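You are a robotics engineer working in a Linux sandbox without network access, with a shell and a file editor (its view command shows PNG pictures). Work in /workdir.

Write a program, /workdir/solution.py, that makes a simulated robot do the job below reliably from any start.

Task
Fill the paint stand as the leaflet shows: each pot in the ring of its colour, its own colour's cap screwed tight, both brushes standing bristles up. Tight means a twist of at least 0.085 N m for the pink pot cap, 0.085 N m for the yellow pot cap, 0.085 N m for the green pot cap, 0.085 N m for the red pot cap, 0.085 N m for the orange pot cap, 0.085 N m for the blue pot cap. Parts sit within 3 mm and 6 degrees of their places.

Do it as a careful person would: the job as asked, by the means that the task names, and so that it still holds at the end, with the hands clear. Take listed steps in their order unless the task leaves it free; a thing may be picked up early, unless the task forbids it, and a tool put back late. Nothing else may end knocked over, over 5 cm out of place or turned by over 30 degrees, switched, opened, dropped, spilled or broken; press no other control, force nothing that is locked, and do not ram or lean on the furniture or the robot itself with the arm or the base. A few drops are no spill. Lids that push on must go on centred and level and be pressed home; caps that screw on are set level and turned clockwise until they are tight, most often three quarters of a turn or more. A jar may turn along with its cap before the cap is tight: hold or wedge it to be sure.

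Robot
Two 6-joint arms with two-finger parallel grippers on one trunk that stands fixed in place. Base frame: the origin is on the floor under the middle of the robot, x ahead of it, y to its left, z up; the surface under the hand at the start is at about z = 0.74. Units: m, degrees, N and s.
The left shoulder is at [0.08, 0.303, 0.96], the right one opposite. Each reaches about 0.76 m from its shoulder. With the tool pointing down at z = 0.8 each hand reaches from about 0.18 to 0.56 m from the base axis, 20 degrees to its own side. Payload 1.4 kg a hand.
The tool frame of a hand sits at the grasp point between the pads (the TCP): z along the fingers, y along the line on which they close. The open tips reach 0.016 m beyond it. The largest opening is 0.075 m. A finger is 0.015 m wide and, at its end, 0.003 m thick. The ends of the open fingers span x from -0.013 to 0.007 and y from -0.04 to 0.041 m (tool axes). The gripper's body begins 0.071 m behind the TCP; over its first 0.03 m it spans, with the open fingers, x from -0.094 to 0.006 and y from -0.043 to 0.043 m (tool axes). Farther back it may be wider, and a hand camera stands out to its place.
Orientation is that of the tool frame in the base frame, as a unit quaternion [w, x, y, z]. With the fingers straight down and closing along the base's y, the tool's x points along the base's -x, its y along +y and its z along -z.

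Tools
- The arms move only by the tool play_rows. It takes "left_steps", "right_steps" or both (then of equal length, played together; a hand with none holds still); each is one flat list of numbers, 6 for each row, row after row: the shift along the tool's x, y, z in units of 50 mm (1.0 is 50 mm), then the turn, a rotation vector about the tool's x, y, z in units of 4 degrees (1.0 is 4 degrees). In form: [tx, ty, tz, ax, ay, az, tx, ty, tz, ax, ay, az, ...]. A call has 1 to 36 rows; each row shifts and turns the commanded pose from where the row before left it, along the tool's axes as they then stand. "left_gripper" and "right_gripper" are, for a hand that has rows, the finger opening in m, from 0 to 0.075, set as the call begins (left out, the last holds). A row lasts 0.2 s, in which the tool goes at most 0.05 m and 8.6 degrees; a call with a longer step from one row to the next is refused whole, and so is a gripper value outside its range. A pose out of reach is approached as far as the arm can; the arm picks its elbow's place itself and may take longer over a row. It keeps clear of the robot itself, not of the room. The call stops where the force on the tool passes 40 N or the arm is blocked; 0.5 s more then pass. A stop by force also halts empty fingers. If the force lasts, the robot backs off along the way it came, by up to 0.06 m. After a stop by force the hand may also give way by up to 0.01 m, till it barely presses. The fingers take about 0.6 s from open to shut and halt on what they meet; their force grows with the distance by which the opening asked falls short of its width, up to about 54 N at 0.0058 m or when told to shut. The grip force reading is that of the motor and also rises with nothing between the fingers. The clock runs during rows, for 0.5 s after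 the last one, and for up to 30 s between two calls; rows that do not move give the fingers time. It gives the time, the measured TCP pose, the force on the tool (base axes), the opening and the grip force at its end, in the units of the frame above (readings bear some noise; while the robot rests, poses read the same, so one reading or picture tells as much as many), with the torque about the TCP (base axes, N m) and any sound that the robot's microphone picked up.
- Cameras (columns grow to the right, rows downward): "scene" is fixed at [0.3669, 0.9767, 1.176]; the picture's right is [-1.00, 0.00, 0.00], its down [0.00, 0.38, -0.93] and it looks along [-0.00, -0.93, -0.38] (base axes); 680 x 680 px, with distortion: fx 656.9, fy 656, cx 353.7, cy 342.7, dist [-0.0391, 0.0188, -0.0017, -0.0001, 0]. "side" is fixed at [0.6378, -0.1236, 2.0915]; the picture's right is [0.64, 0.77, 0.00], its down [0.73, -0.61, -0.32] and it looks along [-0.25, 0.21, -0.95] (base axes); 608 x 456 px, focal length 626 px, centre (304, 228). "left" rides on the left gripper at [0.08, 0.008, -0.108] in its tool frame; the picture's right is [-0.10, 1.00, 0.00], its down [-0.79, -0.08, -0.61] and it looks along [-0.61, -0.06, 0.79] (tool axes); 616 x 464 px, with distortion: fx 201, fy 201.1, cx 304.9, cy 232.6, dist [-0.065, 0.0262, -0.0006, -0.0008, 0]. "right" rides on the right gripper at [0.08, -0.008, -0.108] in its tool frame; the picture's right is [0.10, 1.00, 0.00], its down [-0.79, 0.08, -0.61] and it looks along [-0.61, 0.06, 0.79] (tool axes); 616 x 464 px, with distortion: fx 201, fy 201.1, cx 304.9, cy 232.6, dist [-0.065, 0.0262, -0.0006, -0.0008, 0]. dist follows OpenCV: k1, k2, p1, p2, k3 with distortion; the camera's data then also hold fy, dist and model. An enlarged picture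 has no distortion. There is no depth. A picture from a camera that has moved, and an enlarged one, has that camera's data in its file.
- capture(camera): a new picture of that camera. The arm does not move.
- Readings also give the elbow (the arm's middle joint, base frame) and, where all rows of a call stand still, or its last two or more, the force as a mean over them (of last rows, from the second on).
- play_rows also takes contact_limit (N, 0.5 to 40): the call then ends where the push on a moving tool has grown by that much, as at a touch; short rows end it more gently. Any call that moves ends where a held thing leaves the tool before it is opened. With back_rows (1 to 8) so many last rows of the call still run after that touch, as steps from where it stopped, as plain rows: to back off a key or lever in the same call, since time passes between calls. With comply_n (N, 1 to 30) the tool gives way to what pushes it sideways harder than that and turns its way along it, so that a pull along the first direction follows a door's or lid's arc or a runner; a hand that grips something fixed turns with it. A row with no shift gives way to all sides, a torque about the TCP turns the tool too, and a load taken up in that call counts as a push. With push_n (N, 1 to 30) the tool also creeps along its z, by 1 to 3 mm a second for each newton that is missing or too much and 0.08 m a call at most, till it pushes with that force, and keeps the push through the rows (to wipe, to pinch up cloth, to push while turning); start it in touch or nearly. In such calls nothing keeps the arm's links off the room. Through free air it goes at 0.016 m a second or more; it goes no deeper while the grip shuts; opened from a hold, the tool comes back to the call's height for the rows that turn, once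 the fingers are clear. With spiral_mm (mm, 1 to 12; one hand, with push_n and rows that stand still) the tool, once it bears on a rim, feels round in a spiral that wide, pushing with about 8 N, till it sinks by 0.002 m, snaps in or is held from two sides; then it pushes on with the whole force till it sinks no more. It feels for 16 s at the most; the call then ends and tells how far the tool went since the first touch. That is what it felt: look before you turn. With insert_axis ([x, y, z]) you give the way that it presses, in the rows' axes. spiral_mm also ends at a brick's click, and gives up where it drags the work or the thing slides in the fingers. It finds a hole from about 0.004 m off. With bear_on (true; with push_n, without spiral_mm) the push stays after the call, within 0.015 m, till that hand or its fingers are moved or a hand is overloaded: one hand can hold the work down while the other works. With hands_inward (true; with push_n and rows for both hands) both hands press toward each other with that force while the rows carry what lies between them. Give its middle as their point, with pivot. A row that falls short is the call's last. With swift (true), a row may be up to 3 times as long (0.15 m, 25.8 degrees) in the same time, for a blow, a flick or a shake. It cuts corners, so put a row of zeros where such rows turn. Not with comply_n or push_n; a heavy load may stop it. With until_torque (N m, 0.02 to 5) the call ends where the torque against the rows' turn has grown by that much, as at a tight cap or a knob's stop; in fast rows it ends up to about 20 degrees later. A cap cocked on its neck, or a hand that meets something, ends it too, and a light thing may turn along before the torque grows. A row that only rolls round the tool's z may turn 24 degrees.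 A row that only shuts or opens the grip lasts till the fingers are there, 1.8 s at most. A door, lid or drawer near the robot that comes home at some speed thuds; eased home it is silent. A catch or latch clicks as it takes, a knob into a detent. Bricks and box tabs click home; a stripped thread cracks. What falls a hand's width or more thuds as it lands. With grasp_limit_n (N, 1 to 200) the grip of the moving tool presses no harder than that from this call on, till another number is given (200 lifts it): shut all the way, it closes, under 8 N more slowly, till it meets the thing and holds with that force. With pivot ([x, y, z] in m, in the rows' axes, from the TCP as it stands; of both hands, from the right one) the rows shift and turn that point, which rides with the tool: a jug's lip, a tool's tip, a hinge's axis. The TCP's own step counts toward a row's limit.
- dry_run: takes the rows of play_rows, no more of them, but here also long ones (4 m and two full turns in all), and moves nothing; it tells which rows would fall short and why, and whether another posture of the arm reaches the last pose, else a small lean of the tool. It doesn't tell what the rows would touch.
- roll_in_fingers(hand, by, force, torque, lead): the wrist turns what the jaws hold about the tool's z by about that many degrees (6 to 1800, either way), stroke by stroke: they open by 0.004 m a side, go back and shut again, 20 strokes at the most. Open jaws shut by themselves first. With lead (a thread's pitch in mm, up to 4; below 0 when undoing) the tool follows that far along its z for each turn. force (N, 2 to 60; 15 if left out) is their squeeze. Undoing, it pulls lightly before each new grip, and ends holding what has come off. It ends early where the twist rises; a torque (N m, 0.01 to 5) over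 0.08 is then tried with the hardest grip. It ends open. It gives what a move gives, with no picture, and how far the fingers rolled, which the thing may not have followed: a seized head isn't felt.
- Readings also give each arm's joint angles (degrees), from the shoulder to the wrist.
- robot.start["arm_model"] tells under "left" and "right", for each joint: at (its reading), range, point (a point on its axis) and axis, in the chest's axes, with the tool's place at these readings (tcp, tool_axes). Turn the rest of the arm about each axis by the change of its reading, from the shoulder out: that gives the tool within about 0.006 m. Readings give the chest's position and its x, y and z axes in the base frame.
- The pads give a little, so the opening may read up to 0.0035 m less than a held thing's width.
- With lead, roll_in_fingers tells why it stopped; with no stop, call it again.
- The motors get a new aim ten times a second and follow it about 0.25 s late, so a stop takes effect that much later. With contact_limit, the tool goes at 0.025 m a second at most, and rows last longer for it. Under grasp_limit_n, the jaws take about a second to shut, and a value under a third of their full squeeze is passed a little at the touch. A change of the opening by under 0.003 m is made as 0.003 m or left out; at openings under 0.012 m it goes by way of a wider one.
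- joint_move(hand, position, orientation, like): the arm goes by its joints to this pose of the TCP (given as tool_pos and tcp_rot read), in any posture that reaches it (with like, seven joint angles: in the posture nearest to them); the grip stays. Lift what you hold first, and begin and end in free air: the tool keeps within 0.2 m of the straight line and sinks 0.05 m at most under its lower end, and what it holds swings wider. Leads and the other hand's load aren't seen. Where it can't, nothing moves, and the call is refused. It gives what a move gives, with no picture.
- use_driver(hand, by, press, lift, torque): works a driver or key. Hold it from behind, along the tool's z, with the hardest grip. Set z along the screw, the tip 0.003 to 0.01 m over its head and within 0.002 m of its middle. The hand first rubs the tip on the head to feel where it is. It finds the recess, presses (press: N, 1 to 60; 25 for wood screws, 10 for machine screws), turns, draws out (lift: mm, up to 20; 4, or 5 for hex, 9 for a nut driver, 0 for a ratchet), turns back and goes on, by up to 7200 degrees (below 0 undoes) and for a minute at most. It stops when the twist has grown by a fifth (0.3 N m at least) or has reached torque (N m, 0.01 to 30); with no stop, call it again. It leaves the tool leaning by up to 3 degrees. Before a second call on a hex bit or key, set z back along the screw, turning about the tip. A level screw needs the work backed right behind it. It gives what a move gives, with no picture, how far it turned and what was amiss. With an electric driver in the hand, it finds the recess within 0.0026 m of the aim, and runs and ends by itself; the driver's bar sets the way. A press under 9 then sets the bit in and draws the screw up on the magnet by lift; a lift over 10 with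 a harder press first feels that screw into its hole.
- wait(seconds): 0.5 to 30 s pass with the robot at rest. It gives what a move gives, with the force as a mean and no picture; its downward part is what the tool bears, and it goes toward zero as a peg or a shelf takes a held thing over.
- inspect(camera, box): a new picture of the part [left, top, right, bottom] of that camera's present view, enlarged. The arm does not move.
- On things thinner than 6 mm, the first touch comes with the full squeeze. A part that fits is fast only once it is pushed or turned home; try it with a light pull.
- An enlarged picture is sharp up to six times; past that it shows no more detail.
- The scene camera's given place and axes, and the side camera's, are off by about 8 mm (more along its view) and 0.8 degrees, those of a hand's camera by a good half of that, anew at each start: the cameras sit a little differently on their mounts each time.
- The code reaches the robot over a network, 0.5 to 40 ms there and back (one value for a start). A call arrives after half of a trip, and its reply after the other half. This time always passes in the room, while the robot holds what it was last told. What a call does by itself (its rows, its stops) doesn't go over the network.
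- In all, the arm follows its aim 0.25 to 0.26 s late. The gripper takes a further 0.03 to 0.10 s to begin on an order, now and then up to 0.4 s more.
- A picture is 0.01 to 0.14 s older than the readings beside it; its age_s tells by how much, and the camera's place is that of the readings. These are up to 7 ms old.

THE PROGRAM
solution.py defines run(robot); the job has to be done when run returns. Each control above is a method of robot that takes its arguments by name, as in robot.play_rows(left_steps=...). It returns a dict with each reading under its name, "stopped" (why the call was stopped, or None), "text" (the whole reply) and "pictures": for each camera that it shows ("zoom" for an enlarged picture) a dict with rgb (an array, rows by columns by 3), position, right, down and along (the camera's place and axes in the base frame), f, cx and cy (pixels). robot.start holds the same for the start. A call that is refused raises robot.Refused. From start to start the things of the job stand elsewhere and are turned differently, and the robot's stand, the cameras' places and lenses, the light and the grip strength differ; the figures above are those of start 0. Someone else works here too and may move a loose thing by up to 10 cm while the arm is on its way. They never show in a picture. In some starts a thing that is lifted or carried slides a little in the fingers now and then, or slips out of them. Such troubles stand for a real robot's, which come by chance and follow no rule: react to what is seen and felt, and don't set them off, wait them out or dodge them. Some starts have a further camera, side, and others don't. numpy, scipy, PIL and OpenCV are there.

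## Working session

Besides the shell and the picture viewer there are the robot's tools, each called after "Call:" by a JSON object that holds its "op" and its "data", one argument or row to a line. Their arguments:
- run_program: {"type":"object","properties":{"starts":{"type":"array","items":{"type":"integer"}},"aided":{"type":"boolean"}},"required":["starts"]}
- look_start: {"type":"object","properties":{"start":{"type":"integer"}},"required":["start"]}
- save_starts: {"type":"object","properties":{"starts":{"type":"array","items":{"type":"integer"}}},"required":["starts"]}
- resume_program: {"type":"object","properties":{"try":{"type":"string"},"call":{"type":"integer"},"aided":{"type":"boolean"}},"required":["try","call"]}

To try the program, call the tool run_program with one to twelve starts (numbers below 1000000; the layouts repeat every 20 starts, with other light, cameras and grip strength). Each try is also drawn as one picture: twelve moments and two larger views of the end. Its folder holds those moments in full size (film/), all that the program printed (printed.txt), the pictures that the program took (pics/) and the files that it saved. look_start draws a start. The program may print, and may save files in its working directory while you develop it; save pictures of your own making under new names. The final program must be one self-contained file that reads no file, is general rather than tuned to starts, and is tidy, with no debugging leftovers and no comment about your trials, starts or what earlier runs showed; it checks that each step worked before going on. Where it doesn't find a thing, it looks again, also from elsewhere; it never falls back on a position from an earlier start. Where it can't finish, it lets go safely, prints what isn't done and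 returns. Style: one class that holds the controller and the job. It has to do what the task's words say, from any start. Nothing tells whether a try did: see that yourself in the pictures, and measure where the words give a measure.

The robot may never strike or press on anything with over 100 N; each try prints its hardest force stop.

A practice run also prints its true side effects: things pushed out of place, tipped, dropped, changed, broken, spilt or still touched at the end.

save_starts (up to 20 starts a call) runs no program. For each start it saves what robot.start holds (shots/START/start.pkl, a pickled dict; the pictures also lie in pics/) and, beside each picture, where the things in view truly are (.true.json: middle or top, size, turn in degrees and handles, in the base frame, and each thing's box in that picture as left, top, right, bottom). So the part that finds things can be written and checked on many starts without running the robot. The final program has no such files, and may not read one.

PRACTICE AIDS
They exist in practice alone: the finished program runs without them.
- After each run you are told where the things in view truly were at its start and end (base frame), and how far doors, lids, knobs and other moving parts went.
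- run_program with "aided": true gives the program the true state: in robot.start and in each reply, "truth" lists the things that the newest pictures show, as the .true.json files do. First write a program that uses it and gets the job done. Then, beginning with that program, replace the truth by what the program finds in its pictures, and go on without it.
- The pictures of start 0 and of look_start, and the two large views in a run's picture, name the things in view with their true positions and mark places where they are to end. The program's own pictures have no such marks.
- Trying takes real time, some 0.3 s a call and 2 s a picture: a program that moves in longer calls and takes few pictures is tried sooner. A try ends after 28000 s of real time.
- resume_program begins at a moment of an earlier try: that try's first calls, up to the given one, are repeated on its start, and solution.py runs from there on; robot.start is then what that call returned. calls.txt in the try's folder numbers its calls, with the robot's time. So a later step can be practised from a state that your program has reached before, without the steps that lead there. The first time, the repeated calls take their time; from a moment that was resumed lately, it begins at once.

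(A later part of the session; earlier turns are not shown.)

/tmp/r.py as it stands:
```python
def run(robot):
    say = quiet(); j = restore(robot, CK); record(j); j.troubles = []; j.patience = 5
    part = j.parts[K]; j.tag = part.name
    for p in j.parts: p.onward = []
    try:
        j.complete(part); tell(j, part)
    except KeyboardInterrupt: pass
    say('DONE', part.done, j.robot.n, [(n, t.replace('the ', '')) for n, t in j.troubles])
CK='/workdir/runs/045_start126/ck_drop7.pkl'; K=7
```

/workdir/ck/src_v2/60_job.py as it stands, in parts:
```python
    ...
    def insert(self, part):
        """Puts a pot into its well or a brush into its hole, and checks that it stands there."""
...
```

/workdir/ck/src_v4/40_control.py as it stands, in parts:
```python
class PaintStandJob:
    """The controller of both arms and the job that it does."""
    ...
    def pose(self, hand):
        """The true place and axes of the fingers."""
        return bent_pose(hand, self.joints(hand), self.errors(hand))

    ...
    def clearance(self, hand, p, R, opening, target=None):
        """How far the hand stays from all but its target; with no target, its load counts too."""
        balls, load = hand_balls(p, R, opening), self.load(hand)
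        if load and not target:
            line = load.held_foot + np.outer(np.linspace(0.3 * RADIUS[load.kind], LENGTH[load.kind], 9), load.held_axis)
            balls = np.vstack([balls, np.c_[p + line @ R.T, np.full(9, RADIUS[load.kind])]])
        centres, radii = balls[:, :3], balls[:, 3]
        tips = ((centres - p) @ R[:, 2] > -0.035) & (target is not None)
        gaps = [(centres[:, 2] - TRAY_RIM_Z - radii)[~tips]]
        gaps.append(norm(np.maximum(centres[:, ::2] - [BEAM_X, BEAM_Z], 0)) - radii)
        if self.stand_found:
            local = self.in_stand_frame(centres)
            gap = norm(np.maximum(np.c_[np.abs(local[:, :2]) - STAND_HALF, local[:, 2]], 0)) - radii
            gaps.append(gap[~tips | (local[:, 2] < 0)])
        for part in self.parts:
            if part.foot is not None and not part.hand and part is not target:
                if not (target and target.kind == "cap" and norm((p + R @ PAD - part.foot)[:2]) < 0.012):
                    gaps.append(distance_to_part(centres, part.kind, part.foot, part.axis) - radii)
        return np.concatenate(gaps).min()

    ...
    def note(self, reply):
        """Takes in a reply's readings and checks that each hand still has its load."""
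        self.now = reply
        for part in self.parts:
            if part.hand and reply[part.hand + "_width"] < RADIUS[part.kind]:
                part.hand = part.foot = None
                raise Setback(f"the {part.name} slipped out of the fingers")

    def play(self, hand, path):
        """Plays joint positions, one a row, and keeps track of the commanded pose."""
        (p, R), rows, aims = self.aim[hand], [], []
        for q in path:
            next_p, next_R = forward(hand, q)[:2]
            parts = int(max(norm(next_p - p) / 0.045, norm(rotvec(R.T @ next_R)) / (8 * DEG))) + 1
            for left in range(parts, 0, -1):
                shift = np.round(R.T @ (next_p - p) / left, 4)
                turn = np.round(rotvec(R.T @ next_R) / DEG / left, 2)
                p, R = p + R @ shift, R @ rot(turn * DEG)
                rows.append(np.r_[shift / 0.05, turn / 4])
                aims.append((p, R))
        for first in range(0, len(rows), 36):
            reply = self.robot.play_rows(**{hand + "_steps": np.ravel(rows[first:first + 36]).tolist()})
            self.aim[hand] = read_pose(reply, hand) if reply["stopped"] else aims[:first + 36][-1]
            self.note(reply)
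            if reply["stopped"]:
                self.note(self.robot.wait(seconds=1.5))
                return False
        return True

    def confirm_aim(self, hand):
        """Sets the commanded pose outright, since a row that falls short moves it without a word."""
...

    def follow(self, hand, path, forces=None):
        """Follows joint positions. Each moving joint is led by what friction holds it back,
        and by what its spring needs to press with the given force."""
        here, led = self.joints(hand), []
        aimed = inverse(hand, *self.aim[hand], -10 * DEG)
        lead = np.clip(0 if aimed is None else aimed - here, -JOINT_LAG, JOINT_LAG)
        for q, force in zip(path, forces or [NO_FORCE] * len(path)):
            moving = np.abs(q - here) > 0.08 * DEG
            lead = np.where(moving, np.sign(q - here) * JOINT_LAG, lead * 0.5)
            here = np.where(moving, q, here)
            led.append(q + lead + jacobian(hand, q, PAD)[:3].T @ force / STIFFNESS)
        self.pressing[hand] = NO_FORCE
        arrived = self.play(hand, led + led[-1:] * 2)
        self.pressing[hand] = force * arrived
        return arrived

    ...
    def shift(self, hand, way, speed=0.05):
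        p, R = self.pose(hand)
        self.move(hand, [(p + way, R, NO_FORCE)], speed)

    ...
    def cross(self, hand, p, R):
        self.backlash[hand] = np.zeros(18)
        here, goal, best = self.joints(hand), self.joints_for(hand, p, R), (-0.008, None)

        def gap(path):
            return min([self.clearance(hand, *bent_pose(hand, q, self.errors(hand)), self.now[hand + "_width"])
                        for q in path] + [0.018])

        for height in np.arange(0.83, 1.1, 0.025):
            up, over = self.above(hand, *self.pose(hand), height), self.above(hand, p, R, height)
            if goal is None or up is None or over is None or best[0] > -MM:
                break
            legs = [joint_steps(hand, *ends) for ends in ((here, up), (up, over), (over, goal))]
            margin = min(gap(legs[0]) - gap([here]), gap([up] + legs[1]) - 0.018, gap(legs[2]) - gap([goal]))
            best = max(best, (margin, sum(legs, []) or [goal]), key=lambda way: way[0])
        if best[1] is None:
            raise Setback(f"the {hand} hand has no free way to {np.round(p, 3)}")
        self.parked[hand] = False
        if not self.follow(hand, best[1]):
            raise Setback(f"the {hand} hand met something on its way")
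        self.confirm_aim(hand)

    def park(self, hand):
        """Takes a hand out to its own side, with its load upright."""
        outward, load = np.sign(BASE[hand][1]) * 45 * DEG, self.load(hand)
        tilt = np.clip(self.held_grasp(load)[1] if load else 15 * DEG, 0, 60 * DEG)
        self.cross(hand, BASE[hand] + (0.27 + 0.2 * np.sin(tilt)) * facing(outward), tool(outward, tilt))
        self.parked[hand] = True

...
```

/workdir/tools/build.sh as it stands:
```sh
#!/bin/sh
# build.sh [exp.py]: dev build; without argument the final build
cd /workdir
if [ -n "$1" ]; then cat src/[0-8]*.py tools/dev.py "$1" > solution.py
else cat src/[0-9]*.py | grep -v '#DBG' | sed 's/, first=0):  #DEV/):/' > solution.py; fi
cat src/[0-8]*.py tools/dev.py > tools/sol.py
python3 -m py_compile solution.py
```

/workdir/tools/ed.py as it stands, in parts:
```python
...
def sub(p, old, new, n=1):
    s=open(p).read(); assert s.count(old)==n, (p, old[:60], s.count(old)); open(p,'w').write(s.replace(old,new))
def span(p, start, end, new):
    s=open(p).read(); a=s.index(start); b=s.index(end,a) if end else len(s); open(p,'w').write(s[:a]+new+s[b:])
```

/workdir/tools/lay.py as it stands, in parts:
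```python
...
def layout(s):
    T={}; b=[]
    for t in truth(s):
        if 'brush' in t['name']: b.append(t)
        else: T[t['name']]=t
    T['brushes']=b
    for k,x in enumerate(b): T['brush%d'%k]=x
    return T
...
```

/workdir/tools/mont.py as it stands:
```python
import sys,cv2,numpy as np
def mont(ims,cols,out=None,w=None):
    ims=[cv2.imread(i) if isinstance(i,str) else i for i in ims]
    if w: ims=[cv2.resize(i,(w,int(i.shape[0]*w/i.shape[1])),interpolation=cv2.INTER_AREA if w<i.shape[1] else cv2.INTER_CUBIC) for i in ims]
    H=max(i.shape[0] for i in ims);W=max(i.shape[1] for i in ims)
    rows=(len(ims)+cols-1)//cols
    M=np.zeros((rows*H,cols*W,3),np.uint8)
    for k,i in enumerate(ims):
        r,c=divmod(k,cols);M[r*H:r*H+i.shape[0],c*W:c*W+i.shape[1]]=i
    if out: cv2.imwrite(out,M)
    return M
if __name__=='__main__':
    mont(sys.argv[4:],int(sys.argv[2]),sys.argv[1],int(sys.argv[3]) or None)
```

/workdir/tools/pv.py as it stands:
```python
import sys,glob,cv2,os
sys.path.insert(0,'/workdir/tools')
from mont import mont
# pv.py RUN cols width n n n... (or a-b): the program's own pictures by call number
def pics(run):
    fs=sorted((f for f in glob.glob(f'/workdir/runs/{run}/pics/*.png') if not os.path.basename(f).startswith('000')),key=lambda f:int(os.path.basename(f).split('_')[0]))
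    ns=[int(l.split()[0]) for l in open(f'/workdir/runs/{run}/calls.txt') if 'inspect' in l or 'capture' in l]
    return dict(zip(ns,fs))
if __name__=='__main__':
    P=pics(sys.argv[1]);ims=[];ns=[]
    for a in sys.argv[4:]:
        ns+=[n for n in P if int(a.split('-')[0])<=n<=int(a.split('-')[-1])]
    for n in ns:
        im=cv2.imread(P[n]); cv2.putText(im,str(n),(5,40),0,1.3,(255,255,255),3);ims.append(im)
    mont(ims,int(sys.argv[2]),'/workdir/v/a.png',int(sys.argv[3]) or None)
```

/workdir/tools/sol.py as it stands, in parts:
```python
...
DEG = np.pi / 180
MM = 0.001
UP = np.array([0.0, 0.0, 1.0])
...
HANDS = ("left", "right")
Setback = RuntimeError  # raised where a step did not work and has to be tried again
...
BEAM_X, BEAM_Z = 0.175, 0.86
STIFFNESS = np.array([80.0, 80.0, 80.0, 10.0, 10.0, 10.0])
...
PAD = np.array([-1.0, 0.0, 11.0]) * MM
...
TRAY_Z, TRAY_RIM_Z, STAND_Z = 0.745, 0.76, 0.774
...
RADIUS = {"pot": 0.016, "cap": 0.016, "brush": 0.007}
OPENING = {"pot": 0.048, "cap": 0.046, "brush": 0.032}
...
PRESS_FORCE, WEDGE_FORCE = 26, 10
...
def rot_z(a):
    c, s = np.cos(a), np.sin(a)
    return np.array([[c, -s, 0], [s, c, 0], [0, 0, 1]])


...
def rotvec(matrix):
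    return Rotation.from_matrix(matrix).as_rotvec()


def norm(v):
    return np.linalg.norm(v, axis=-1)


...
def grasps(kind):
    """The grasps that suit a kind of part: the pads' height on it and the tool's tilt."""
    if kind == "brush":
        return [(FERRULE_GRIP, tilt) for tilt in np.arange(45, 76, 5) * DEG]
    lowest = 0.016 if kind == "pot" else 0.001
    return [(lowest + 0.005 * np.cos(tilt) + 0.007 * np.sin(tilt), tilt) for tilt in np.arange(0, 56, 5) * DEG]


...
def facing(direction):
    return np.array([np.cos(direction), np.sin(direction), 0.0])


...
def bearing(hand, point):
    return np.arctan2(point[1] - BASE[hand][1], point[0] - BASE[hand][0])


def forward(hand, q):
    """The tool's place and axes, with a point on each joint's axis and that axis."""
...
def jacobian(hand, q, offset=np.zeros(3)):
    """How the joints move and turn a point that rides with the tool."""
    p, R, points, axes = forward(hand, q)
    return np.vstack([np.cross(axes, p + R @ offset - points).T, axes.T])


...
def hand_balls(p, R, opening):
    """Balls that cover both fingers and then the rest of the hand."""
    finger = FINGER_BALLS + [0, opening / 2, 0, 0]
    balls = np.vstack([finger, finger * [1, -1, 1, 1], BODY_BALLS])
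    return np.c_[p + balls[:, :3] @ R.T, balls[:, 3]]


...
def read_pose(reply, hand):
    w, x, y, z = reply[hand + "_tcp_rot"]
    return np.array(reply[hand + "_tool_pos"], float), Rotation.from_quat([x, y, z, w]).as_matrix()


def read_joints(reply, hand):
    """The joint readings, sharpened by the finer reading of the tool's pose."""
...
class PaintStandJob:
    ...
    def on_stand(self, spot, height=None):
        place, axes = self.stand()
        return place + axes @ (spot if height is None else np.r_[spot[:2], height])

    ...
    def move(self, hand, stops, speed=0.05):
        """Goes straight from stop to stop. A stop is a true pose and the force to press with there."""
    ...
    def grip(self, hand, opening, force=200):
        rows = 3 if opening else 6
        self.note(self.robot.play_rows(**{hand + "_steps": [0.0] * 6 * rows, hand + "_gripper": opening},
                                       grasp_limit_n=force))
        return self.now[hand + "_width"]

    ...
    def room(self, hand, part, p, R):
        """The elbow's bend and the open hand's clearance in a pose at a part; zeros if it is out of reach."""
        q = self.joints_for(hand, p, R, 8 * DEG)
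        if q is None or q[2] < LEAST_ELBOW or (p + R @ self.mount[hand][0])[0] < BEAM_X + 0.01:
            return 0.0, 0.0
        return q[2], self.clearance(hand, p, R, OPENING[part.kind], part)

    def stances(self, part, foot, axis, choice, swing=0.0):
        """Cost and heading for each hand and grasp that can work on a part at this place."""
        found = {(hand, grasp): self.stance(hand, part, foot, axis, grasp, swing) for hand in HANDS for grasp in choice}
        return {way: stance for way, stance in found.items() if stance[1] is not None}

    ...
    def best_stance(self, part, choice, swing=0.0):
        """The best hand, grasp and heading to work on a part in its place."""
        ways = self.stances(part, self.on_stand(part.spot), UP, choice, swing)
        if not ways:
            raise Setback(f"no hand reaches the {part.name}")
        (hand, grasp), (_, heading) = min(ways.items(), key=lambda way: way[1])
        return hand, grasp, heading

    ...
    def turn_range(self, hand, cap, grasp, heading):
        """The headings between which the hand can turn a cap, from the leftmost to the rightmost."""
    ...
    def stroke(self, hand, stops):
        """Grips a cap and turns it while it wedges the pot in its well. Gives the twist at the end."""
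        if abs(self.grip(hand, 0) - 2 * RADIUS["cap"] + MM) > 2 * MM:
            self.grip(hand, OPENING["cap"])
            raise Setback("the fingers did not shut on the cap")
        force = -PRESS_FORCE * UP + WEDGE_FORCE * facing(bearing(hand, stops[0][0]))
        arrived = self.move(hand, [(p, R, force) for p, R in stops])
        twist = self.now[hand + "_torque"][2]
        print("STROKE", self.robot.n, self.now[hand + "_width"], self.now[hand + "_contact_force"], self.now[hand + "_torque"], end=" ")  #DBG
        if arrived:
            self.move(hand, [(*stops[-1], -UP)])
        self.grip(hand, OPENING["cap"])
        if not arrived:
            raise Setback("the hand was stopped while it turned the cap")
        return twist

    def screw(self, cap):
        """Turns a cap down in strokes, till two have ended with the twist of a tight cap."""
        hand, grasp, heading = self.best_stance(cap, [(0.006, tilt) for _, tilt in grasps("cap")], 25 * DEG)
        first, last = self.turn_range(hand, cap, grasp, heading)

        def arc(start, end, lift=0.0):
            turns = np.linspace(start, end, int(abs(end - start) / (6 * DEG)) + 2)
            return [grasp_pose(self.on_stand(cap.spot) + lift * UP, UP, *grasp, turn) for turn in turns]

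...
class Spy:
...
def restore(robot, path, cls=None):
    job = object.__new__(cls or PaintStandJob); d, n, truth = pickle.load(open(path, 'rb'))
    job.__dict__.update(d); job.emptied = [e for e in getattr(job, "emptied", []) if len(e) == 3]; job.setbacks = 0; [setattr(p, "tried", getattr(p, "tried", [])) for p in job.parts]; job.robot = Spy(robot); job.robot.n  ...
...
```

```bash
cd /workdir && sed -n 140,299p src/10_geometry.py; cat > tools/t70.py <<'EOF'
import sys; sys.path.insert(0,'/workdir/tools')
from sol import *
r={'left_joint angles':[58.8,39.7,0,90.1,37.2,98.1,39.1],'left_tool_pos':[0.2826,-0.0757,0.8086],'left_tcp_rot':[0.127,0.162,0.978,-0.039]}
q=read_joints(r,'left');print(q/DEG)
p,R=forward('left',q)[:2]
F=-26*UP+10*facing(bearing('left',p))
for s in (0,4/7,5/7,6/7,1):
    ql=q+jacobian('left',q,PAD)[:3].T@(s*F)/STIFFNESS
    pc,Rc=forward('left',ql)[:2];b=hand_balls(pc,Rc,.03)
    g=norm(np.maximum(b[:,:3:2]-[BEAM_X,BEAM_Z],0))-b[:,3]
    print(round(s,2),pc,'gap',g.min().round(4),g.argmin(),b[g.argmin()], (ql-q)/DEG)
EOF
python3 tools/t70.py
```

```text
    return rot_z(heading) @ rot_y(-tilt) @ TOOL_DOWN


def grasp_pose(foot, axis, height, tilt, heading):
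    """The tool's pose with the pads at this height on a part, tilted from the part's axis."""
    R = align(UP, axis) @ tool(heading, tilt) if axis[2] > -0.9 else align(-UP, axis) @ tool(heading, tilt - np.pi)
    return foot + height * axis - R @ PAD, R


def grasps(kind):
    """The grasps that suit a kind of part: the pads' height on it and the tool's tilt."""
    if kind == "brush":
        return [(FERRULE_GRIP, tilt) for tilt in np.arange(45, 76, 5) * DEG]
    lowest = 0.016 if kind == "pot" else 0.001
    return [(lowest + 0.005 * np.cos(tilt) + 0.007 * np.sin(tilt), tilt) for tilt in np.arange(0, 56, 5) * DEG]


def grasps_from_above(part):
    """The grasps that take a part as it lies, to pass it on."""
    lean = np.arccos(part.axis[2])
    heights = {"pot": (0.009, 0.015)[int(lean < LEANS[0][1]):], "cap": (0.005,),
               "brush": (HANDLE_GRIP, FERRULE_GRIP, BUTT_GRIP)}
    return list(product(heights[part.kind], np.add.outer([lean, -lean], np.arange(-10, 41, 5) * DEG).ravel()))


def level_headings(axis, near):
    """The headings at which the fingers close level on a part with this axis, the nearest first."""
    if abs(axis[2]) > LEVEL:
        headings = near + np.arange(-180, 180, 10) * DEG
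    else:
        headings = np.arctan2(axis[1], axis[0]) + np.array([0, np.pi])
    return sorted(headings, key=lambda heading: abs(wrap(heading - near)))


def facing(direction):
    return np.array([np.cos(direction), np.sin(direction), 0.0])


def other(hand):
    return HANDS[1 - HANDS.index(hand)]


def bearing(hand, point):
    return np.arctan2(point[1] - BASE[hand][1], point[0] - BASE[hand][0])


def forward(hand, q):
    """The tool's place and axes, with a point on each joint's axis and that axis."""
    turret = rot_z(q[0])
    shoulder = BASE[hand] + turret[:, 0] * SHOULDER
    elbow = shoulder + (turret @ rot_y(q[1]))[:, 2] * UPPER_ARM
    knuckle = elbow + turret @ rot_y(q[1] + q[2] - np.pi / 2) @ FOREARM
    pitched = turret @ rot_y(q[1] + q[2] + q[3] - np.pi)
    wrist = knuckle - pitched[:, 2] * WRIST
    flange = pitched @ rot_x(q[4]) @ rot_z(q[5])
    points = np.array([BASE[hand], shoulder, elbow, knuckle, wrist, wrist])
    axes = np.array([UP, turret[:, 1], turret[:, 1], turret[:, 1], pitched[:, 0], flange[:, 2]])
    return wrist + flange @ WRIST_TO_TCP, flange @ TOOL_DOWN, points, axes


def jacobian(hand, q, offset=np.zeros(3)):
    """How the joints move and turn a point that rides with the tool."""
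    p, R, points, axes = forward(hand, q)
    return np.vstack([np.cross(axes, p + R @ offset - points).T, axes.T])


def inverse(hand, p, R, margin=0.0):
    """The joint angles for a tool pose, or None where the arm cannot take it."""
    flange = R @ TOOL_DOWN
    w = p - flange @ WRIST_TO_TCP - BASE[hand]
    turret = np.arctan2(w[1], w[0])
    n = rot_z(-turret) @ flange
    pitch = np.arctan2(n[0, 2], n[2, 2])
    out, up = np.hypot(w[0], w[1]) + WRIST * np.sin(pitch) - SHOULDER, w[2] + WRIST * np.cos(pitch)
    fore = np.hypot(FOREARM[0], FOREARM[2])
    cosine = (out ** 2 + up ** 2 - UPPER_ARM ** 2 - fore ** 2) / (2 * UPPER_ARM * fore)
    if abs(cosine) > 1:
        return None
    bend = np.arccos(cosine)
    shoulder = np.arctan2(out, up) - np.arctan2(fore * np.sin(bend), UPPER_ARM + fore * cosine)
    elbow = bend + np.arctan2(FOREARM[2], FOREARM[0])
    q = np.array([turret, shoulder, elbow, pitch + np.pi - shoulder - elbow,
                  -np.arcsin(np.clip(n[1, 2], -1, 1)), np.arctan2(n[1, 0], n[1, 1])])
    inside = (q > JOINT_RANGE[:, 0] + margin) & (q < JOINT_RANGE[:, 1] - margin)
    return q if inside.all() else None


def joint_steps(hand, start, end):
    """Even steps from one set of joint angles to another, one for each row."""
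    way = norm(forward(hand, end)[0] - forward(hand, start)[0])
    count = int(np.ceil(max(way / 0.03, np.abs(end - start).max() / (6 * DEG)) - 0.02))
    return [start + (end - start) * (step + 1) / count for step in range(count)]


def weight_torques(hand, q):
    """Roughly what the arm's weight asks of each joint, less its usual value (N m)."""
    _, R, points, axes = forward(hand, q)
    centres = np.vstack([(points[1:4] + points[2:5]) / 2, points[4] + R[:, 2] * 0.06])
    moments = np.cross(centres[None] - points[:, None], -9.8 * UP) @ axes[:, :, None]
    masses = np.array([[0, 0, 0, 0], [1.2, 1, 0.45, 1], [0, 1, 0.45, 1], [0, 0, 0.45, 1],
                       [0, 0, 0, 1], [0, 0, 0, 0]])
    return (masses * moments[..., 0]).sum(1) - [0, 9.5, 5, 0.4, 0, 0]


def bent_pose(hand, q, errors):
    """Where the fingers truly are, given joint zeros, sag and a fixed offset of the hand."""
    p, R = forward(hand, q + errors[:6] + errors[6:12] * weight_torques(hand, q))[:2]
    return p + R @ errors[12:15], R @ rot(errors[15:18])


def hand_balls(p, R, opening):
    """Balls that cover both fingers and then the rest of the hand."""
    finger = FINGER_BALLS + [0, opening / 2, 0, 0]
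    balls = np.vstack([finger, finger * [1, -1, 1, 1], BODY_BALLS])
    return np.c_[p + balls[:, :3] @ R.T, balls[:, 3]]


def arm_balls(hand, q):
    """Balls that cover an open hand and its arm from the elbow on."""
    p, R, points, _ = forward(hand, q)
    centres = np.vstack([np.linspace(points[2], points[3], 6), points[4]])
    return np.vstack([hand_balls(p, R, 0.075), np.c_[centres, np.full(7, 0.05)]])


def gap_between(balls, others):
    return (norm(balls[:, None, :3] - others[:, :3]) - balls[:, None, 3] - others[:, 3]).min()


def make_part(kind, colour, place):
    """A part's record. It lies at foot and axis, or sits at held_foot and held_axis in the frame of a hand.

    home is its place in the stand's frame, and spot is where it is there, once it has been put in.
    onward are the stages left on its way home, and tried the heights at which it could not be taken."""
    return SimpleNamespace(kind=kind, colour=colour, name=f"{colour} {kind}", home=np.r_[place, SEAT[kind]],
                           foot=None, axis=UP, hand=None, held_foot=None, held_axis=None,
                           lean=2 * DEG, onward=[], tried=[], spot=None, misses=0, tight=kind != "cap", done=False)


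def distance_to_part(points, kind, foot, axis):
    along = (points - foot) @ axis
    beside = norm(points - foot - along[:, None] * axis) - RADIUS[kind]
    beyond = np.abs(along - LENGTH[kind] / 2) - LENGTH[kind] / 2
    return np.hypot(np.maximum(beside, 0), np.maximum(beyond, 0))


def read_pose(reply, hand):
    w, x, y, z = reply[hand + "_tcp_rot"]
    return np.array(reply[hand + "_tool_pos"], float), Rotation.from_quat([x, y, z, w]).as_matrix()


def read_joints(reply, hand):
    """The joint readings, sharpened by the finer reading of the tool's pose."""
    q = (np.array(reply[hand + "_joint angles"])[[0, 1, 3, 4, 5, 6]] - [0, 0, 0, 0, 90, 0]) * DEG
    q *= [-1, 1, 1, 1, 1, 1] if hand == "left" else [1, 1, 1, 1, -1, -1]
    (p, R), (p0, R0) = read_pose(reply, hand), forward(hand, q)[:2]
    weights = np.repeat([1 / (0.08 * MM), 1 / (0.06 * DEG)], 3)
    rows = np.vstack([jacobian(hand, q) * weights[:, None], np.eye(6) / (0.035 * DEG)])
    misses = np.r_[np.r_[p - p0, rotvec(R @ R0.T)] * weights, np.zeros(6)]
    return q + np.linalg.lstsq(rows, misses, rcond=None)[0]

[-58.8199  39.6798  90.0869  37.2067   8.0944  39.0966]
0 [ 0.2826 -0.0757  0.8086] gap 0.0184 22 [ 0.1777 -0.0361  0.8973  0.019 ] [0. 0. 0. 0. 0. 0.]
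0.57 [ 0.2868 -0.0829  0.7782] gap -0.0118 22 [ 0.1803 -0.0429  0.8649  0.019 ] [-0.009   3.8055  1.1804 -6.2337  0.1155  0.779 ]
0.71 [ 0.2876 -0.0844  0.7706] gap -0.0132 22 [ 0.1808 -0.0443  0.8568  0.019 ] [-0.0113  4.7569  1.4755 -7.7922  0.1443  0.9738]
0.86 [ 0.2884 -0.0857  0.7631] gap -0.0128 22 [ 0.1812 -0.0455  0.8488  0.019 ] [-0.0135  5.7083  1.7706 -9.3506  0.1732  1.1686]
1 [ 0.2891 -0.087   0.7556] gap -0.0125 22 [ 0.1815 -0.0466  0.8408  0.019 ] [ -0.0158   6.6597   2.0657 -10.909    0.2021   1.3633]
```

```bash
cd /workdir && for f in runs/05[1-7]_*/log.txt; do n=$(grep -c COURSE $f); b=$(grep -o 'COURSE.*' $f | awk '$3>3 || $4>2 {printf "%s(%s,%s) ", $2,$3,$4}'); echo "$(echo $f | cut -c6-17) n=$n $b"; done; cat exp/r.py; grep -n 'self.move(\|self.follow(\|self.play(' src/*.py | grep -v DBG | cut -c1-150
```

```text
051_start134 n=1 365(46.8,17.4) 
052_start221 n=106 499(3.3,0.2) 603(3.2,0.3) 
052_start226 n=151 302(585.1,172.9) 326(383.8,103.4) 
052_start227 n=270 
053_start232 n=268 32(3.2,0.3) 38(3.8,0.3) 55(4.9,0.5) 202(4.0,0.3) 216(5.2,0.6) 283(4.5,0.6) 327(3.1,0.4) 461(3.1,0.2) 747(3.4,0.3) 777(3.5,0.3) 817(3.6,0.3) 844(6.2,0.5) 959(4.7,0.7) 969(3.9,0.5) 984(4.1,0.5) 1132(3.6,0.2) 1142(6.0,0.5) 1169(3.5,0.2) 1189(3.5,0.4) 1360(4.1,0.4) 
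053_start234 n=180 241(3.6,0.1) 565(35.3,3.7) 567(88.4,15.8) 998(4.1,0.7) 1020(4.3,0.3) 
053_start235 n=293 
053_start247 n=176 43(4.0,0.1) 75(3.8,0.3) 100(3.1,0.1) 160(3.2,0.2) 275(4.7,0.6) 352(3.2,0.3) 368(3.1,0.0) 388(3.5,0.5) 505(3.2,0.3) 515(3.2,0.2) 596(68.7,0.6) 1275(3.2,0.6) 
054_start306 n=73 
054_start307 n=75 
054_start312 n=72 207(3.6,0.4) 
054_start314 n=65 
054_start315 n=71 2(3.1,0.5) 166(4.8,0.6) 319(3.1,0.5) 
054_start318 n=74 
054_start319 n=65 
056_start400 n=32 
056_start409 n=47 38(3.4,0.5) 
056_start416 n=25 
057_start400 n=29 43(3.5,0.3) 
057_start405 n=36 166(5.5,0.5) 215(5.1,0.3) 
057_start409 n=35 
057_start416 n=26 
def run(robot):
    say = quiet(); j = restore(robot, CK); record(j); j.troubles = []; j.patience = PATIENCE
    rest_of_job(j, say, UPTO)
src/40_control.py:164:        arrived = self.play(hand, led + led[-1:] * 2)
src/40_control.py:182:        return self.follow(hand, path[1:], forces)
src/40_control.py:186:        self.move(hand, [(p + way, R, NO_FORCE)], speed)
src/40_control.py:189:        self.move(part.hand, [(*self.carry_pose(part, foot, axis, heading), NO_FORCE) for foot in feet], speed)
src/40_control.py:225:        if not self.follow(hand, best[1]):
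src/60_job.py:27:            self.move(hand, [(p + 0.045 * UP, R, NO_FORCE)])
src/60_job.py:56:        arrived = self.move(hand, [(p, R, NO_FORCE)])
src/60_job.py:59:            self.move(hand, [(*start, NO_FORCE)])
src/60_job.py:128:        self.move(part.hand, [(*seated, force * -UP) for force in (0, 3, 3, 1)])
src/60_job.py:238:            self.move(hand, [(*self.carry_pose(cap, rim + way, axis, first - turn * DEG), -4 * UP - push * low)
src/60_job.py:244:                self.move(hand, [(*self.pose(hand), -UP)])
src/60_job.py:269:        arrived = self.move(hand, [(p, R, force) for p, R in stops])
src/60_job.py:273:            self.move(hand, [(*stops[-1], -UP)])
src/60_job.py:289:            self.move(hand, [(*stop, NO_FORCE) for stop in arc(start, end, lift)])
```

```bash
cd /workdir/tools && cat > p71.py <<'EOF'
from ed import *
sub(G,'''def inverse(hand, p, R, margin=0.0):''','''def spring(hand, q, force):
    """How far the joints have to be commanded beyond q for the pads to press with this force."""
    return jacobian(hand, q, PAD)[:3].T @ force / STIFFNESS


def inverse(hand, p, R, margin=0.0):''')
sub(G,'''def make_part(kind, colour, place):''','''def gaps_to_beam(balls):
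    return norm(np.maximum(balls[:, [0, 2]] - [BEAM_X, BEAM_Z], 0)) - balls[:, 3]


def make_part(kind, colour, place):''')
sub(C,'''        gaps = [(centres[:, 2] - TRAY_RIM_Z - radii)[~tips]]
        gaps.append(norm(np.maximum(centres[:, ::2] - [BEAM_X, BEAM_Z], 0)) - radii)
''','''        gaps = [(centres[:, 2] - TRAY_RIM_Z - radii)[~tips], gaps_to_beam(balls)]
''')
sub(C,'''    def play(self, hand, path):
        """Plays joint positions, one a row, and keeps track of the commanded pose."""''',
'''    def play(self, hand, path, free):
        """Plays joint positions, one a row, keeps track of the commanded pose and tells whether it arrived.
        Where a row falls short, a free hand goes on by its joints; one that is at work stays there."""''')
span(C,'''            self.aim[hand] = read_pose(reply, hand) if reply["stopped"] else aims[:first + 36][-1]''','''    def follow(self, hand, path, forces=None):''',
'''            short, aim = "out of reach" in reply["text"], aims[:first + 36][-1]
            self.aim[hand] = read_pose(reply, hand) if short or reply["stopped"] else aim
            self.note(reply)
            if reply["stopped"]:
                self.note(self.robot.wait(seconds=1.5))
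                return False
            if short:
                print("SHORT", self.robot.n, free, [l for l in reply["text"].split("\\n") if "out of reach" in l])  #DBG
                self.set_aim(hand, *(aim if free else self.aim[hand]))
                if not free:
                    return False
        return True

    def set_aim(self, hand, p, R):
        """Commands a pose outright, whatever was commanded before."""
        x, y, z, w = Rotation.from_matrix(R).as_quat()
        before = read_pose(self.now, hand)  #DBG
        reply = self.robot.joint_move(hand=hand, position=p.tolist(), orientation=[w, x, y, z],
                                      like=self.now[hand + "_joint angles"])
        print("COURSE", self.robot.n, np.round(norm(read_pose(reply, hand)[0] - before[0]) / MM, 1), np.round(norm(rotvec(read_pose(reply, hand)[1] @ before[1].T)) / DEG, 1))  #DBG
        self.aim[hand] = p, R
        self.note(reply)

''')
sub(C,'q + lead + jacobian(hand, q, PAD)[:3].T @ force / STIFFNESS','q + lead + spring(hand, q, force)')
sub(C,'self.play(hand, led + led[-1:] * 2)','self.play(hand, led + led[-1:] * 2, free=forces is None)')
sub(C,'        self.confirm_aim(hand)\n','        self.set_aim(hand, *self.aim[hand])\n')
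sub(P,'''            return 0.0, 0.0
        return q[2]''','''            return 0.0, 0.0
        if part.kind == "cap" and part.spot is not None:
            # The pose that is commanded to press a cap lies far lower, and it too must be clear of the robot.
            pressed = forward(hand, q + spring(hand, q, -PRESS_FORCE * UP))[:2]
            if gaps_to_beam(hand_balls(*pressed, OPENING["cap"])).min() < 0:
                return 0.0, 0.0
        return q[2]''')
EOF
cat ed.py; python3 p71.py && cd .. && sed -n 118,172p src/40_control.py
cat > exp/e17.py <<'EOF'
def run(robot):
    j = PaintStandJob(Spy(robot)); h = 'left'
    j.set_aim(h, *j.aim[h]); p, R = j.pose(h); c = p + R @ PAD
    stops = [(c + rot_z(-a * DEG) @ (p - c), rot_z(-a * DEG) @ R) for a in range(0, 61, 6)]
    try: print('twist', j.stroke(h, stops))
    except Setback as e: print('Setback', e)
    print(j.pose(h)[0] - p, j.now['left_contact_force'], j.now['left_width'])
    j.shift(h, 0.05 * UP); print(j.pose(h)[0] - p); j.park(h)
EOF
tools/build.sh exp/e17.py
```

```text
G,V,T,C,P,J,W=['/workdir/src/'+n for n in '10_geometry.py 20_vision.py 30_parts.py 40_control.py 50_plan.py 60_job.py 90_run.py'.split()]
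def sub(p, old, new, n=1):
    s=open(p).read(); assert s.count(old)==n, (p, old[:60], s.count(old)); open(p,'w').write(s.replace(old,new))
def span(p, start, end, new):
    s=open(p).read(); a=s.index(start); b=s.index(end,a) if end else len(s); open(p,'w').write(s[:a]+new+s[b:])
                part.hand = part.foot = None
                raise Setback(f"the {part.name} slipped out of the fingers")

    def play(self, hand, path, free):
        """Plays joint positions, one a row, keeps track of the commanded pose and tells whether it arrived.
        Where a row falls short, a free hand goes on by its joints; one that is at work stays there."""
        (p, R), rows, aims = self.aim[hand], [], []
        for q in path:
            next_p, next_R = forward(hand, q)[:2]
            parts = int(max(norm(next_p - p) / 0.045, norm(rotvec(R.T @ next_R)) / (8 * DEG))) + 1
            for left in range(parts, 0, -1):
                shift = np.round(R.T @ (next_p - p) / left, 4)
                turn = np.round(rotvec(R.T @ next_R) / DEG / left, 2)
                p, R = p + R @ shift, R @ rot(turn * DEG)
                rows.append(np.r_[shift / 0.05, turn / 4])
                aims.append((p, R))
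        for first in range(0, len(rows), 36):
            reply = self.robot.play_rows(**{hand + "_steps": np.ravel(rows[first:first + 36]).tolist()})
            short, aim = "out of reach" in reply["text"], aims[:first + 36][-1]
            self.aim[hand] = read_pose(reply, hand) if short or reply["stopped"] else aim
            self.note(reply)
            if reply["stopped"]:
                self.note(self.robot.wait(seconds=1.5))
                return False
            if short:
                print("SHORT", self.robot.n, free, [l for l in reply["text"].split("\n") if "out of reach" in l])  #DBG
                self.set_aim(hand, *(aim if free else self.aim[hand]))
                if not free:
                    return False
        return True

    def set_aim(self, hand, p, R):
        """Commands a pose outright, whatever was commanded before."""
        x, y, z, w = Rotation.from_matrix(R).as_quat()
        before = read_pose(self.now, hand)  #DBG
        reply = self.robot.joint_move(hand=hand, position=p.tolist(), orientation=[w, x, y, z],
                                      like=self.now[hand + "_joint angles"])
        print("COURSE", self.robot.n, np.round(norm(read_pose(reply, hand)[0] - before[0]) / MM, 1), np.round(norm(rotvec(read_pose(reply, hand)[1] @ before[1].T)) / DEG, 1))  #DBG
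        self.aim[hand] = p, R
        self.note(reply)

    def follow(self, hand, path, forces=None):
        """Follows joint positions. Each moving joint is led by what friction holds it back,
        and by what its spring needs to press with the given force."""
        here, led = self.joints(hand), []
        aimed = inverse(hand, *self.aim[hand], -10 * DEG)
        lead = np.clip(0 if aimed is None else aimed - here, -JOINT_LAG, JOINT_LAG)
        for q, force in zip(path, forces or [NO_FORCE] * len(path)):
            moving = np.abs(q - here) > 0.08 * DEG
            lead = np.where(moving, np.sign(q - here) * JOINT_LAG, lead * 0.5)
            here = np.where(moving, q, here)
            led.append(q + lead + spring(hand, q, force))
        self.pressing[hand] = NO_FORCE
        arrived = self.play(hand, led + led[-1:] * 2, free=forces is None)
        self.pressing[hand] = force * arrived
```

```bash
cd /workdir/tools && cat > p72.py <<'EOF'
from ed import *
span(J,'''        if abs(self.grip(hand, 0) - 2 * RADIUS["cap"] + MM) > 2 * MM:''','''    def screw(self, cap):''',
'''        force = -PRESS_FORCE * UP + WEDGE_FORCE * facing(bearing(hand, stops[0][0]))
        try:
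            if abs(self.grip(hand, 0) - 2 * RADIUS["cap"] + MM) > 2 * MM:
                raise Setback("the fingers did not shut on the cap")
            if not self.move(hand, [(p, R, force) for p, R in stops]):
                raise Setback("the hand was stopped while it turned the cap")
            twist = self.now[hand + "_torque"][2]
            print("STROKE", self.robot.n, self.now[hand + "_width"], self.now[hand + "_contact_force"], self.now[hand + "_torque"], end=" ")  #DBG
            self.move(hand, [(*stops[-1], -UP)])
            return twist
        finally:
            self.grip(hand, OPENING["cap"])

''')
EOF
python3 p72.py && cd .. && tools/build.sh exp/e17.py
```

```text
(no output)
```

Call:
{"op": "resume_program", "data": {
  "try": "058_start516",
  "call": 270
}}

```text
start 516: the program crashed; ended at 343 s after 0 calls; force stops 0; side effects: none; picture: runs/060_start516/film.png
truly, at the start (base frame, m): paint stand middle [0.328, -0.01, 0.757], turned -149.0 degrees; pink paint pot middle [0.415, 0.306, 0.763], turned -47.0 degrees; yellow paint pot middle [0.256, 0.325, 0.763], turned -147.0 degrees; green paint pot middle [0.344, 0.256, 0.763], turned -55.0 degrees; red paint pot middle [0.405, 0.217, 0.763], turned -22.0 degrees; orange paint pot middle [0.246, 0.236, 0.763], turned -122.0 degrees; blue paint pot middle [0.336, 0.316, 0.763], turned -97.0 degrees; chubby brush middle [0.327, -0.351, 0.762], turned -86.0 degrees; chubby brush middle [0.331, -0.396, 0.762], turned -86.0 degrees; pink pot cap middle [0.26, -0.306, 0.751], turned -126.0 degrees; yellow pot cap middle [0.411, -0.295, 0.751], turned -46.0 degrees; green pot cap middle [0.316, -0.248, 0.751], turned -106.0 degrees; red pot cap middle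 [0.24, -0.254, 0.751], turned -146.0 degrees; orange pot cap middle [0.336, -0.301, 0.751], turned -86.0 degrees; blue pot cap middle [0.391, -0.242, 0.751], turned -66.0 degrees; pot tray middle [0.33, 0.271, 0.747], turned -97.0 degrees
truly, at the end (base frame, m): paint stand middle [0.328, -0.01, 0.757], turned -149.0 degrees; pink paint pot middle [0.399, -0.005, 0.779], turned -90.0 degrees; yellow paint pot middle [0.344, -0.039, 0.779], turned 73.0 degrees; green paint pot middle [0.29, -0.072, 0.779], turned -93.0 degrees; red paint pot middle [0.364, 0.053, 0.779], turned -37.0 degrees; orange paint pot middle [0.311, 0.02, 0.779], turned -91.0 degrees; blue paint pot middle [0.256, -0.013, 0.779], turned -170.0 degrees; chubby brush middle [0.327, -0.35, 0.762], turned -86.0 degrees; chubby brush middle [0.331, -0.396, 0.762], turned -86.0 degrees; pink pot cap middle [0.26, -0.306, 0.751], turned -126.0 degrees; yellow pot cap middle [0.411, -0.295, 0.751], turned -46.0 degrees; green pot cap middle [0.29, -0.072, 0.797], turned -35.0 degrees; red pot cap middle [0.24, -0.254, 0.751], turned -146.0 degrees; orange pot cap middle [0.336, -0.301, 0.751], turned -86.0 degrees; blue pot cap middle [0.391, -0.242, 0.751], turned -66.0 degrees; green plug middle [0.427, -0.527, 0.746], turned -90.0 degrees
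Traceback (most recent call last):
  File "solution.py", line 1882, in run
    j = PaintStandJob(Spy(robot)); h = 'left'
  File "solution.py", line 776, in __init__
    picture = robot.start["pictures"][hand]
              ~~~~~~~~~~~~~~~~~~~~~~~^^^^^^
KeyError: 'left'
```

```bash
cd /workdir && sed -i "s|^    j = PaintStandJob(Spy(robot)); h = 'left'|    s = Spy(robot); s.start = dict(robot.start, pictures={h: robot.capture(camera=h)['pictures'][h] for h in HANDS}); j = PaintStandJob(s); h = 'left'|" exp/e17.py && tools/build.sh exp/e17.py
```

```text
(no output)
```

Call:
{"op": "resume_program", "data": {
  "try": "058_start516",
  "call": 270
}}

```text
start 516: the program ran to its end; ended at 358 s after 10 calls; force stops 0; side effects: none; picture: runs/061_start516/film.png
truly, at the start (base frame, m): paint stand middle [0.328, -0.01, 0.757], turned -149.0 degrees; pink paint pot middle [0.415, 0.306, 0.763], turned -47.0 degrees; yellow paint pot middle [0.256, 0.325, 0.763], turned -147.0 degrees; green paint pot middle [0.344, 0.256, 0.763], turned -55.0 degrees; red paint pot middle [0.405, 0.217, 0.763], turned -22.0 degrees; orange paint pot middle [0.246, 0.236, 0.763], turned -122.0 degrees; blue paint pot middle [0.336, 0.316, 0.763], turned -97.0 degrees; chubby brush middle [0.327, -0.351, 0.762], turned -86.0 degrees; chubby brush middle [0.331, -0.396, 0.762], turned -86.0 degrees; pink pot cap middle [0.26, -0.306, 0.751], turned -126.0 degrees; yellow pot cap middle [0.411, -0.295, 0.751], turned -46.0 degrees; green pot cap middle [0.316, -0.248, 0.751], turned -106.0 degrees; red pot cap middle [0.24, -0.254, 0.751], turned -146.0 degrees; orange pot cap middle [0.336, -0.301, 0.751], turned -86.0 degrees; blue pot cap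 middle [0.391, -0.242, 0.751], turned -66.0 degrees; pot tray middle [0.33, 0.271, 0.747], turned -97.0 degrees
truly, at the end (base frame, m): paint stand middle [0.328, -0.01, 0.757], turned -149.0 degrees; pink paint pot middle [0.399, -0.005, 0.779], turned -90.0 degrees; yellow paint pot middle [0.344, -0.039, 0.779], turned 73.0 degrees; green paint pot middle [0.29, -0.073, 0.779], turned -93.0 degrees; red paint pot middle [0.364, 0.053, 0.779], turned -37.0 degrees; orange paint pot middle [0.311, 0.02, 0.779], turned -91.0 degrees; blue paint pot middle [0.256, -0.013, 0.779], turned -170.0 degrees; chubby brush middle [0.327, -0.35, 0.762], turned -86.0 degrees; chubby brush middle [0.331, -0.396, 0.762], turned -86.0 degrees; pink pot cap middle [0.26, -0.306, 0.751], turned -126.0 degrees; yellow pot cap middle [0.411, -0.295, 0.751], turned -46.0 degrees; green pot cap middle [0.29, -0.073, 0.797], turned -36.0 degrees; red pot cap middle [0.24, -0.254, 0.751], turned -146.0 degrees; orange pot cap middle [0.336, -0.301, 0.751], turned -86.0 degrees; blue pot cap middle [0.391, -0.242, 0.751], turned -66.0 degrees; green plug middle [0.427, -0.527, 0.746], turned -90.0 degrees
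COURSE 1 0.3 0.0
SHORT 3 False ["left hand out of reach, approached as far as the arm can: row 6 (row 6: the arm would meet the robot's body; short by 0.004 m and 0.0 degrees)"]
COURSE 4 2.7 0.3
Setback the hand was stopped while it turned the cap
[ 0.0009 -0.0004 -0.0003] [1.0, -1.1, 0.6] 0.0462
[0.0001 0.0012 0.0463]
COURSE 8 0.1 0.0
```

```bash
cd /workdir && cp ck/solution_v4.py solution.py && cat tools/lay.py | head -20; ls runs/054_start307/ck_* runs/053_start247/ck_* | head -5; cat > tools/t73.py <<'EOF'
import sys,types; sys.path.insert(0,'/workdir/tools')
import sol; from sol import *
from lay import layout
from multiprocessing import Pool
class R: start={}; Refused=KeyError
def one(a):
    s,ck=a
    j=restore(R,ck); st=layout(s)['paint stand']
    j.state[36:]=[*st['centre'][:2],st['yaw']*DEG]; j.backlash=dict.fromkeys(HANDS,np.zeros(18))
    for p in j.parts:
        p.hand=None
        if p.kind=='brush': p.foot=None
        else: p.spot=p.home.copy(); p.foot=j.on_stand(p.spot); p.axis=UP
    out=[]
    for cap in j.parts[6:12]:
        r=[]
        for F in (0,26):
            sol.PRESS_FORCE=F
            try:
                h,g,hd=j.best_stance(cap,[(0.006,t) for _,t in grasps('cap')],25*DEG); a,b=j.turn_range(h,cap,g,hd); r.append('%s%d/%d'%(h[0],round(g[1]/DEG),round((a-b)/DEG)))
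            except Setback: r.append('NONE')
        out.append(r[1] if r[0]==r[1] else r[0]+'->'+r[1])
    return s,ck[14:26],out
if __name__=='__main__':
    near=[s for s in range(20) if layout(s)['paint stand']['centre'][0]<0.42]
    cks=['/workdir/runs/%s/ck_6.pkl'%r for r in ('054_start312','054_start307','054_start319')]
    for r in Pool(6).imap(one,[(s,c) for s in near for c in cks]): print(*r)
EOF
time python3 tools/t73.py
```

```text
import sys; sys.path.insert(0,'/workdir/tools')
from sol import *
from kin import load, truth
def layout(s):
    T={}; b=[]
    for t in truth(s):
        if 'brush' in t['name']: b.append(t)
        else: T[t['name']]=t
    T['brushes']=b
    for k,x in enumerate(b): T['brush%d'%k]=x
    return T
if __name__=='__main__':
  for s in range(20):
    T=layout(s); st=T['paint stand']; c=np.array(st['centre']); R=rot_z(st['yaw']*DEG)
    d=lambda h,p: norm((np.array(p)-BASE[h])[:2])
    W={k:c+R@np.r_[v,0] for k,v in WELLS.items()}; H=[c+R@np.r_[v,0] for v in BRUSH_HOLES]
    f=lambda xs:' '.join('%2.0f'%(100*x) for x in xs)
    print(s,'yaw',int(st['yaw']),'| wL',f(d('left',w) for w in W.values()),'| wR',f(d('right',w) for w in W.values()),'| hL',f(d('left',w) for w in H),'hR',f(d('right',w) for w in H),
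      '| pot',f([max(d('left',T[k+' paint pot']['centre']) for k in WELLS if k+' paint pot' in T)]),'cap',f([max(d('right',T[k+' pot cap']['centre']) for k in WELLS if k+' pot cap' in T)]),'br',f(d('right',b['centre']) for b in T['brushes']), [k for k in T if 'pot' not in k and k not in('paint stand','brushes','cap tray')], len(T))
runs/053_start247/ck_drop0.pkl
runs/053_start247/ck_drop1.pkl
runs/053_start247/ck_drop10.pkl
runs/053_start247/ck_drop11.pkl
runs/053_start247/ck_drop12.pkl
0 054_start312 ['l15/100', 'l15/100', 'r15/100', 'l15/100', 'l15/100', 'l15/100']
0 054_start307 ['l15/100', 'l15/100', 'r15/100', 'l15/100', 'l15/100', 'l15/100']
0 054_start319 ['l15/100', 'l15/100', 'r15/100', 'l15/100', 'l15/100', 'l15/100']
3 054_start312 ['l15/100', 'l15/100', 'l15/100->r15/75', 'l15/100', 'r15/100', 'l15/100']
3 054_start307 ['l15/100', 'l15/100', 'l15/100->l15/75', 'l15/100', 'r15/100', 'l15/100']
3 054_start319 ['l15/100', 'l15/100', 'l15/100->r15/80', 'l15/100', 'r15/100', 'l15/100->l15/75']
8 054_start312 ['l15/100->r15/80', 'l15/100', 'l15/100', 'l15/100->r15/75', 'l15/100', 'l15/100']
8 054_start307 ['l15/85->l10/75', 'l15/100', 'l15/100', 'l15/100->l15/85', 'l15/100', 'l15/100']
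8 054_start319 ['l15/75->r10/75', 'l15/100', 'l15/100', 'l15/100->r15/85', 'l15/100', 'l15/100']
12 054_start312 ['l15/100', 'l15/100', 'r15/100->r15/80', 'l15/100', 'r15/100', 'r15/100']
12 054_start307 ['l15/100', 'l15/100', 'r15/100->r15/75', 'l15/100', 'r15/100', 'r15/100->r15/80']
12 054_start319 ['l15/100', 'l15/100', 'r15/100->r15/90', 'l15/100', 'r15/100', 'r15/100']
16 054_start312 ['l15/100->r10/80', 'l15/100', 'l15/100', 'l15/75->r5/65', 'l15/100->r15/75', 'l15/100']
16 054_start307 ['l15/90->l10/75', 'l15/100', 'l15/100', 'l15/80->l0/65', 'l15/100->l15/75', 'l15/100']
16 054_start319 ['l15/85->r15/75', 'l15/100->l15/80', 'l15/100', 'l15/75->r10/75', 'l15/100->r15/80', 'l15/100']
real	1m7.908s
user	2m11.914s
sys	0m0.220s
```

```bash
cd /workdir && awk '$2>55 && $2<330' runs/058_start512/calls.txt | awk '{printf "%s:%s ", $1, substr($4,1,1)} END {print ""}' | fold -w 200; python3 tools/pv.py 058_start512 7 214 40-110
```

```text
45:p 46:j 47:i 48:p 49:j 50:i 51:p 52:j 53:i 54:p 55:j 56:i 57:p 58:j 59:p 60:j 61:i 62:i 63:i 64:p 65:j 66:i 67:i 68:i 69:p 70:j 71:i 72:i 73:i 74:p 75:j 76:p 77:j 78:i 79:i 80:i 81:p 82:j 83:i 84:p 
85:j 86:p 87:j 88:p 89:i 90:i 91:i 92:p 93:j 94:i 95:p 96:j 97:p 98:i 99:i 100:p 101:i 102:p 103:p 104:p 105:i 106:p 107:j 108:i 109:i 110:p 111:i 112:i 113:p 114:p 115:p 116:p 117:i 118:i 119:p 120:j
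 121:p 122:i 123:i 124:p 125:i 126:p 127:p 128:p 129:i 130:p 131:j 132:i 133:i 134:p 135:i 136:i 137:p 138:p 139:p 140:p 141:i 142:i 143:p 144:j 145:p 146:i 147:i 148:p 149:i 150:p 151:p 152:p 153:i 1
54:p 155:j 156:i 157:i 158:p 159:i 160:i 161:p 162:p 163:p 164:p 165:i 166:i 167:p 168:j 169:p 170:i 171:i 172:p 173:i 174:p 175:p 176:p 177:i 178:p 179:j 180:i 181:i 182:p 183:i 184:i 185:p 186:p 187
:p 188:p 189:i 190:i 191:p 192:j 193:p 194:i 195:i 196:p 197:i 198:p 199:p 200:p 201:i 202:p 203:j 204:i 205:i 206:p 207:i 208:i 209:p 210:p 211:p 212:p 213:i 214:i 215:p 216:j 217:p 218:j 219:p 220:i
 221:i 222:i 223:p 224:j 225:p 226:j 227:i 228:p 229:j 230:p 231:i 232:i 233:p 234:i 235:p 236:p 237:p 238:i 239:p 240:j 241:i 242:i 243:p 244:i 245:i 246:p 247:p 248:p 249:p 250:i 251:i 
```

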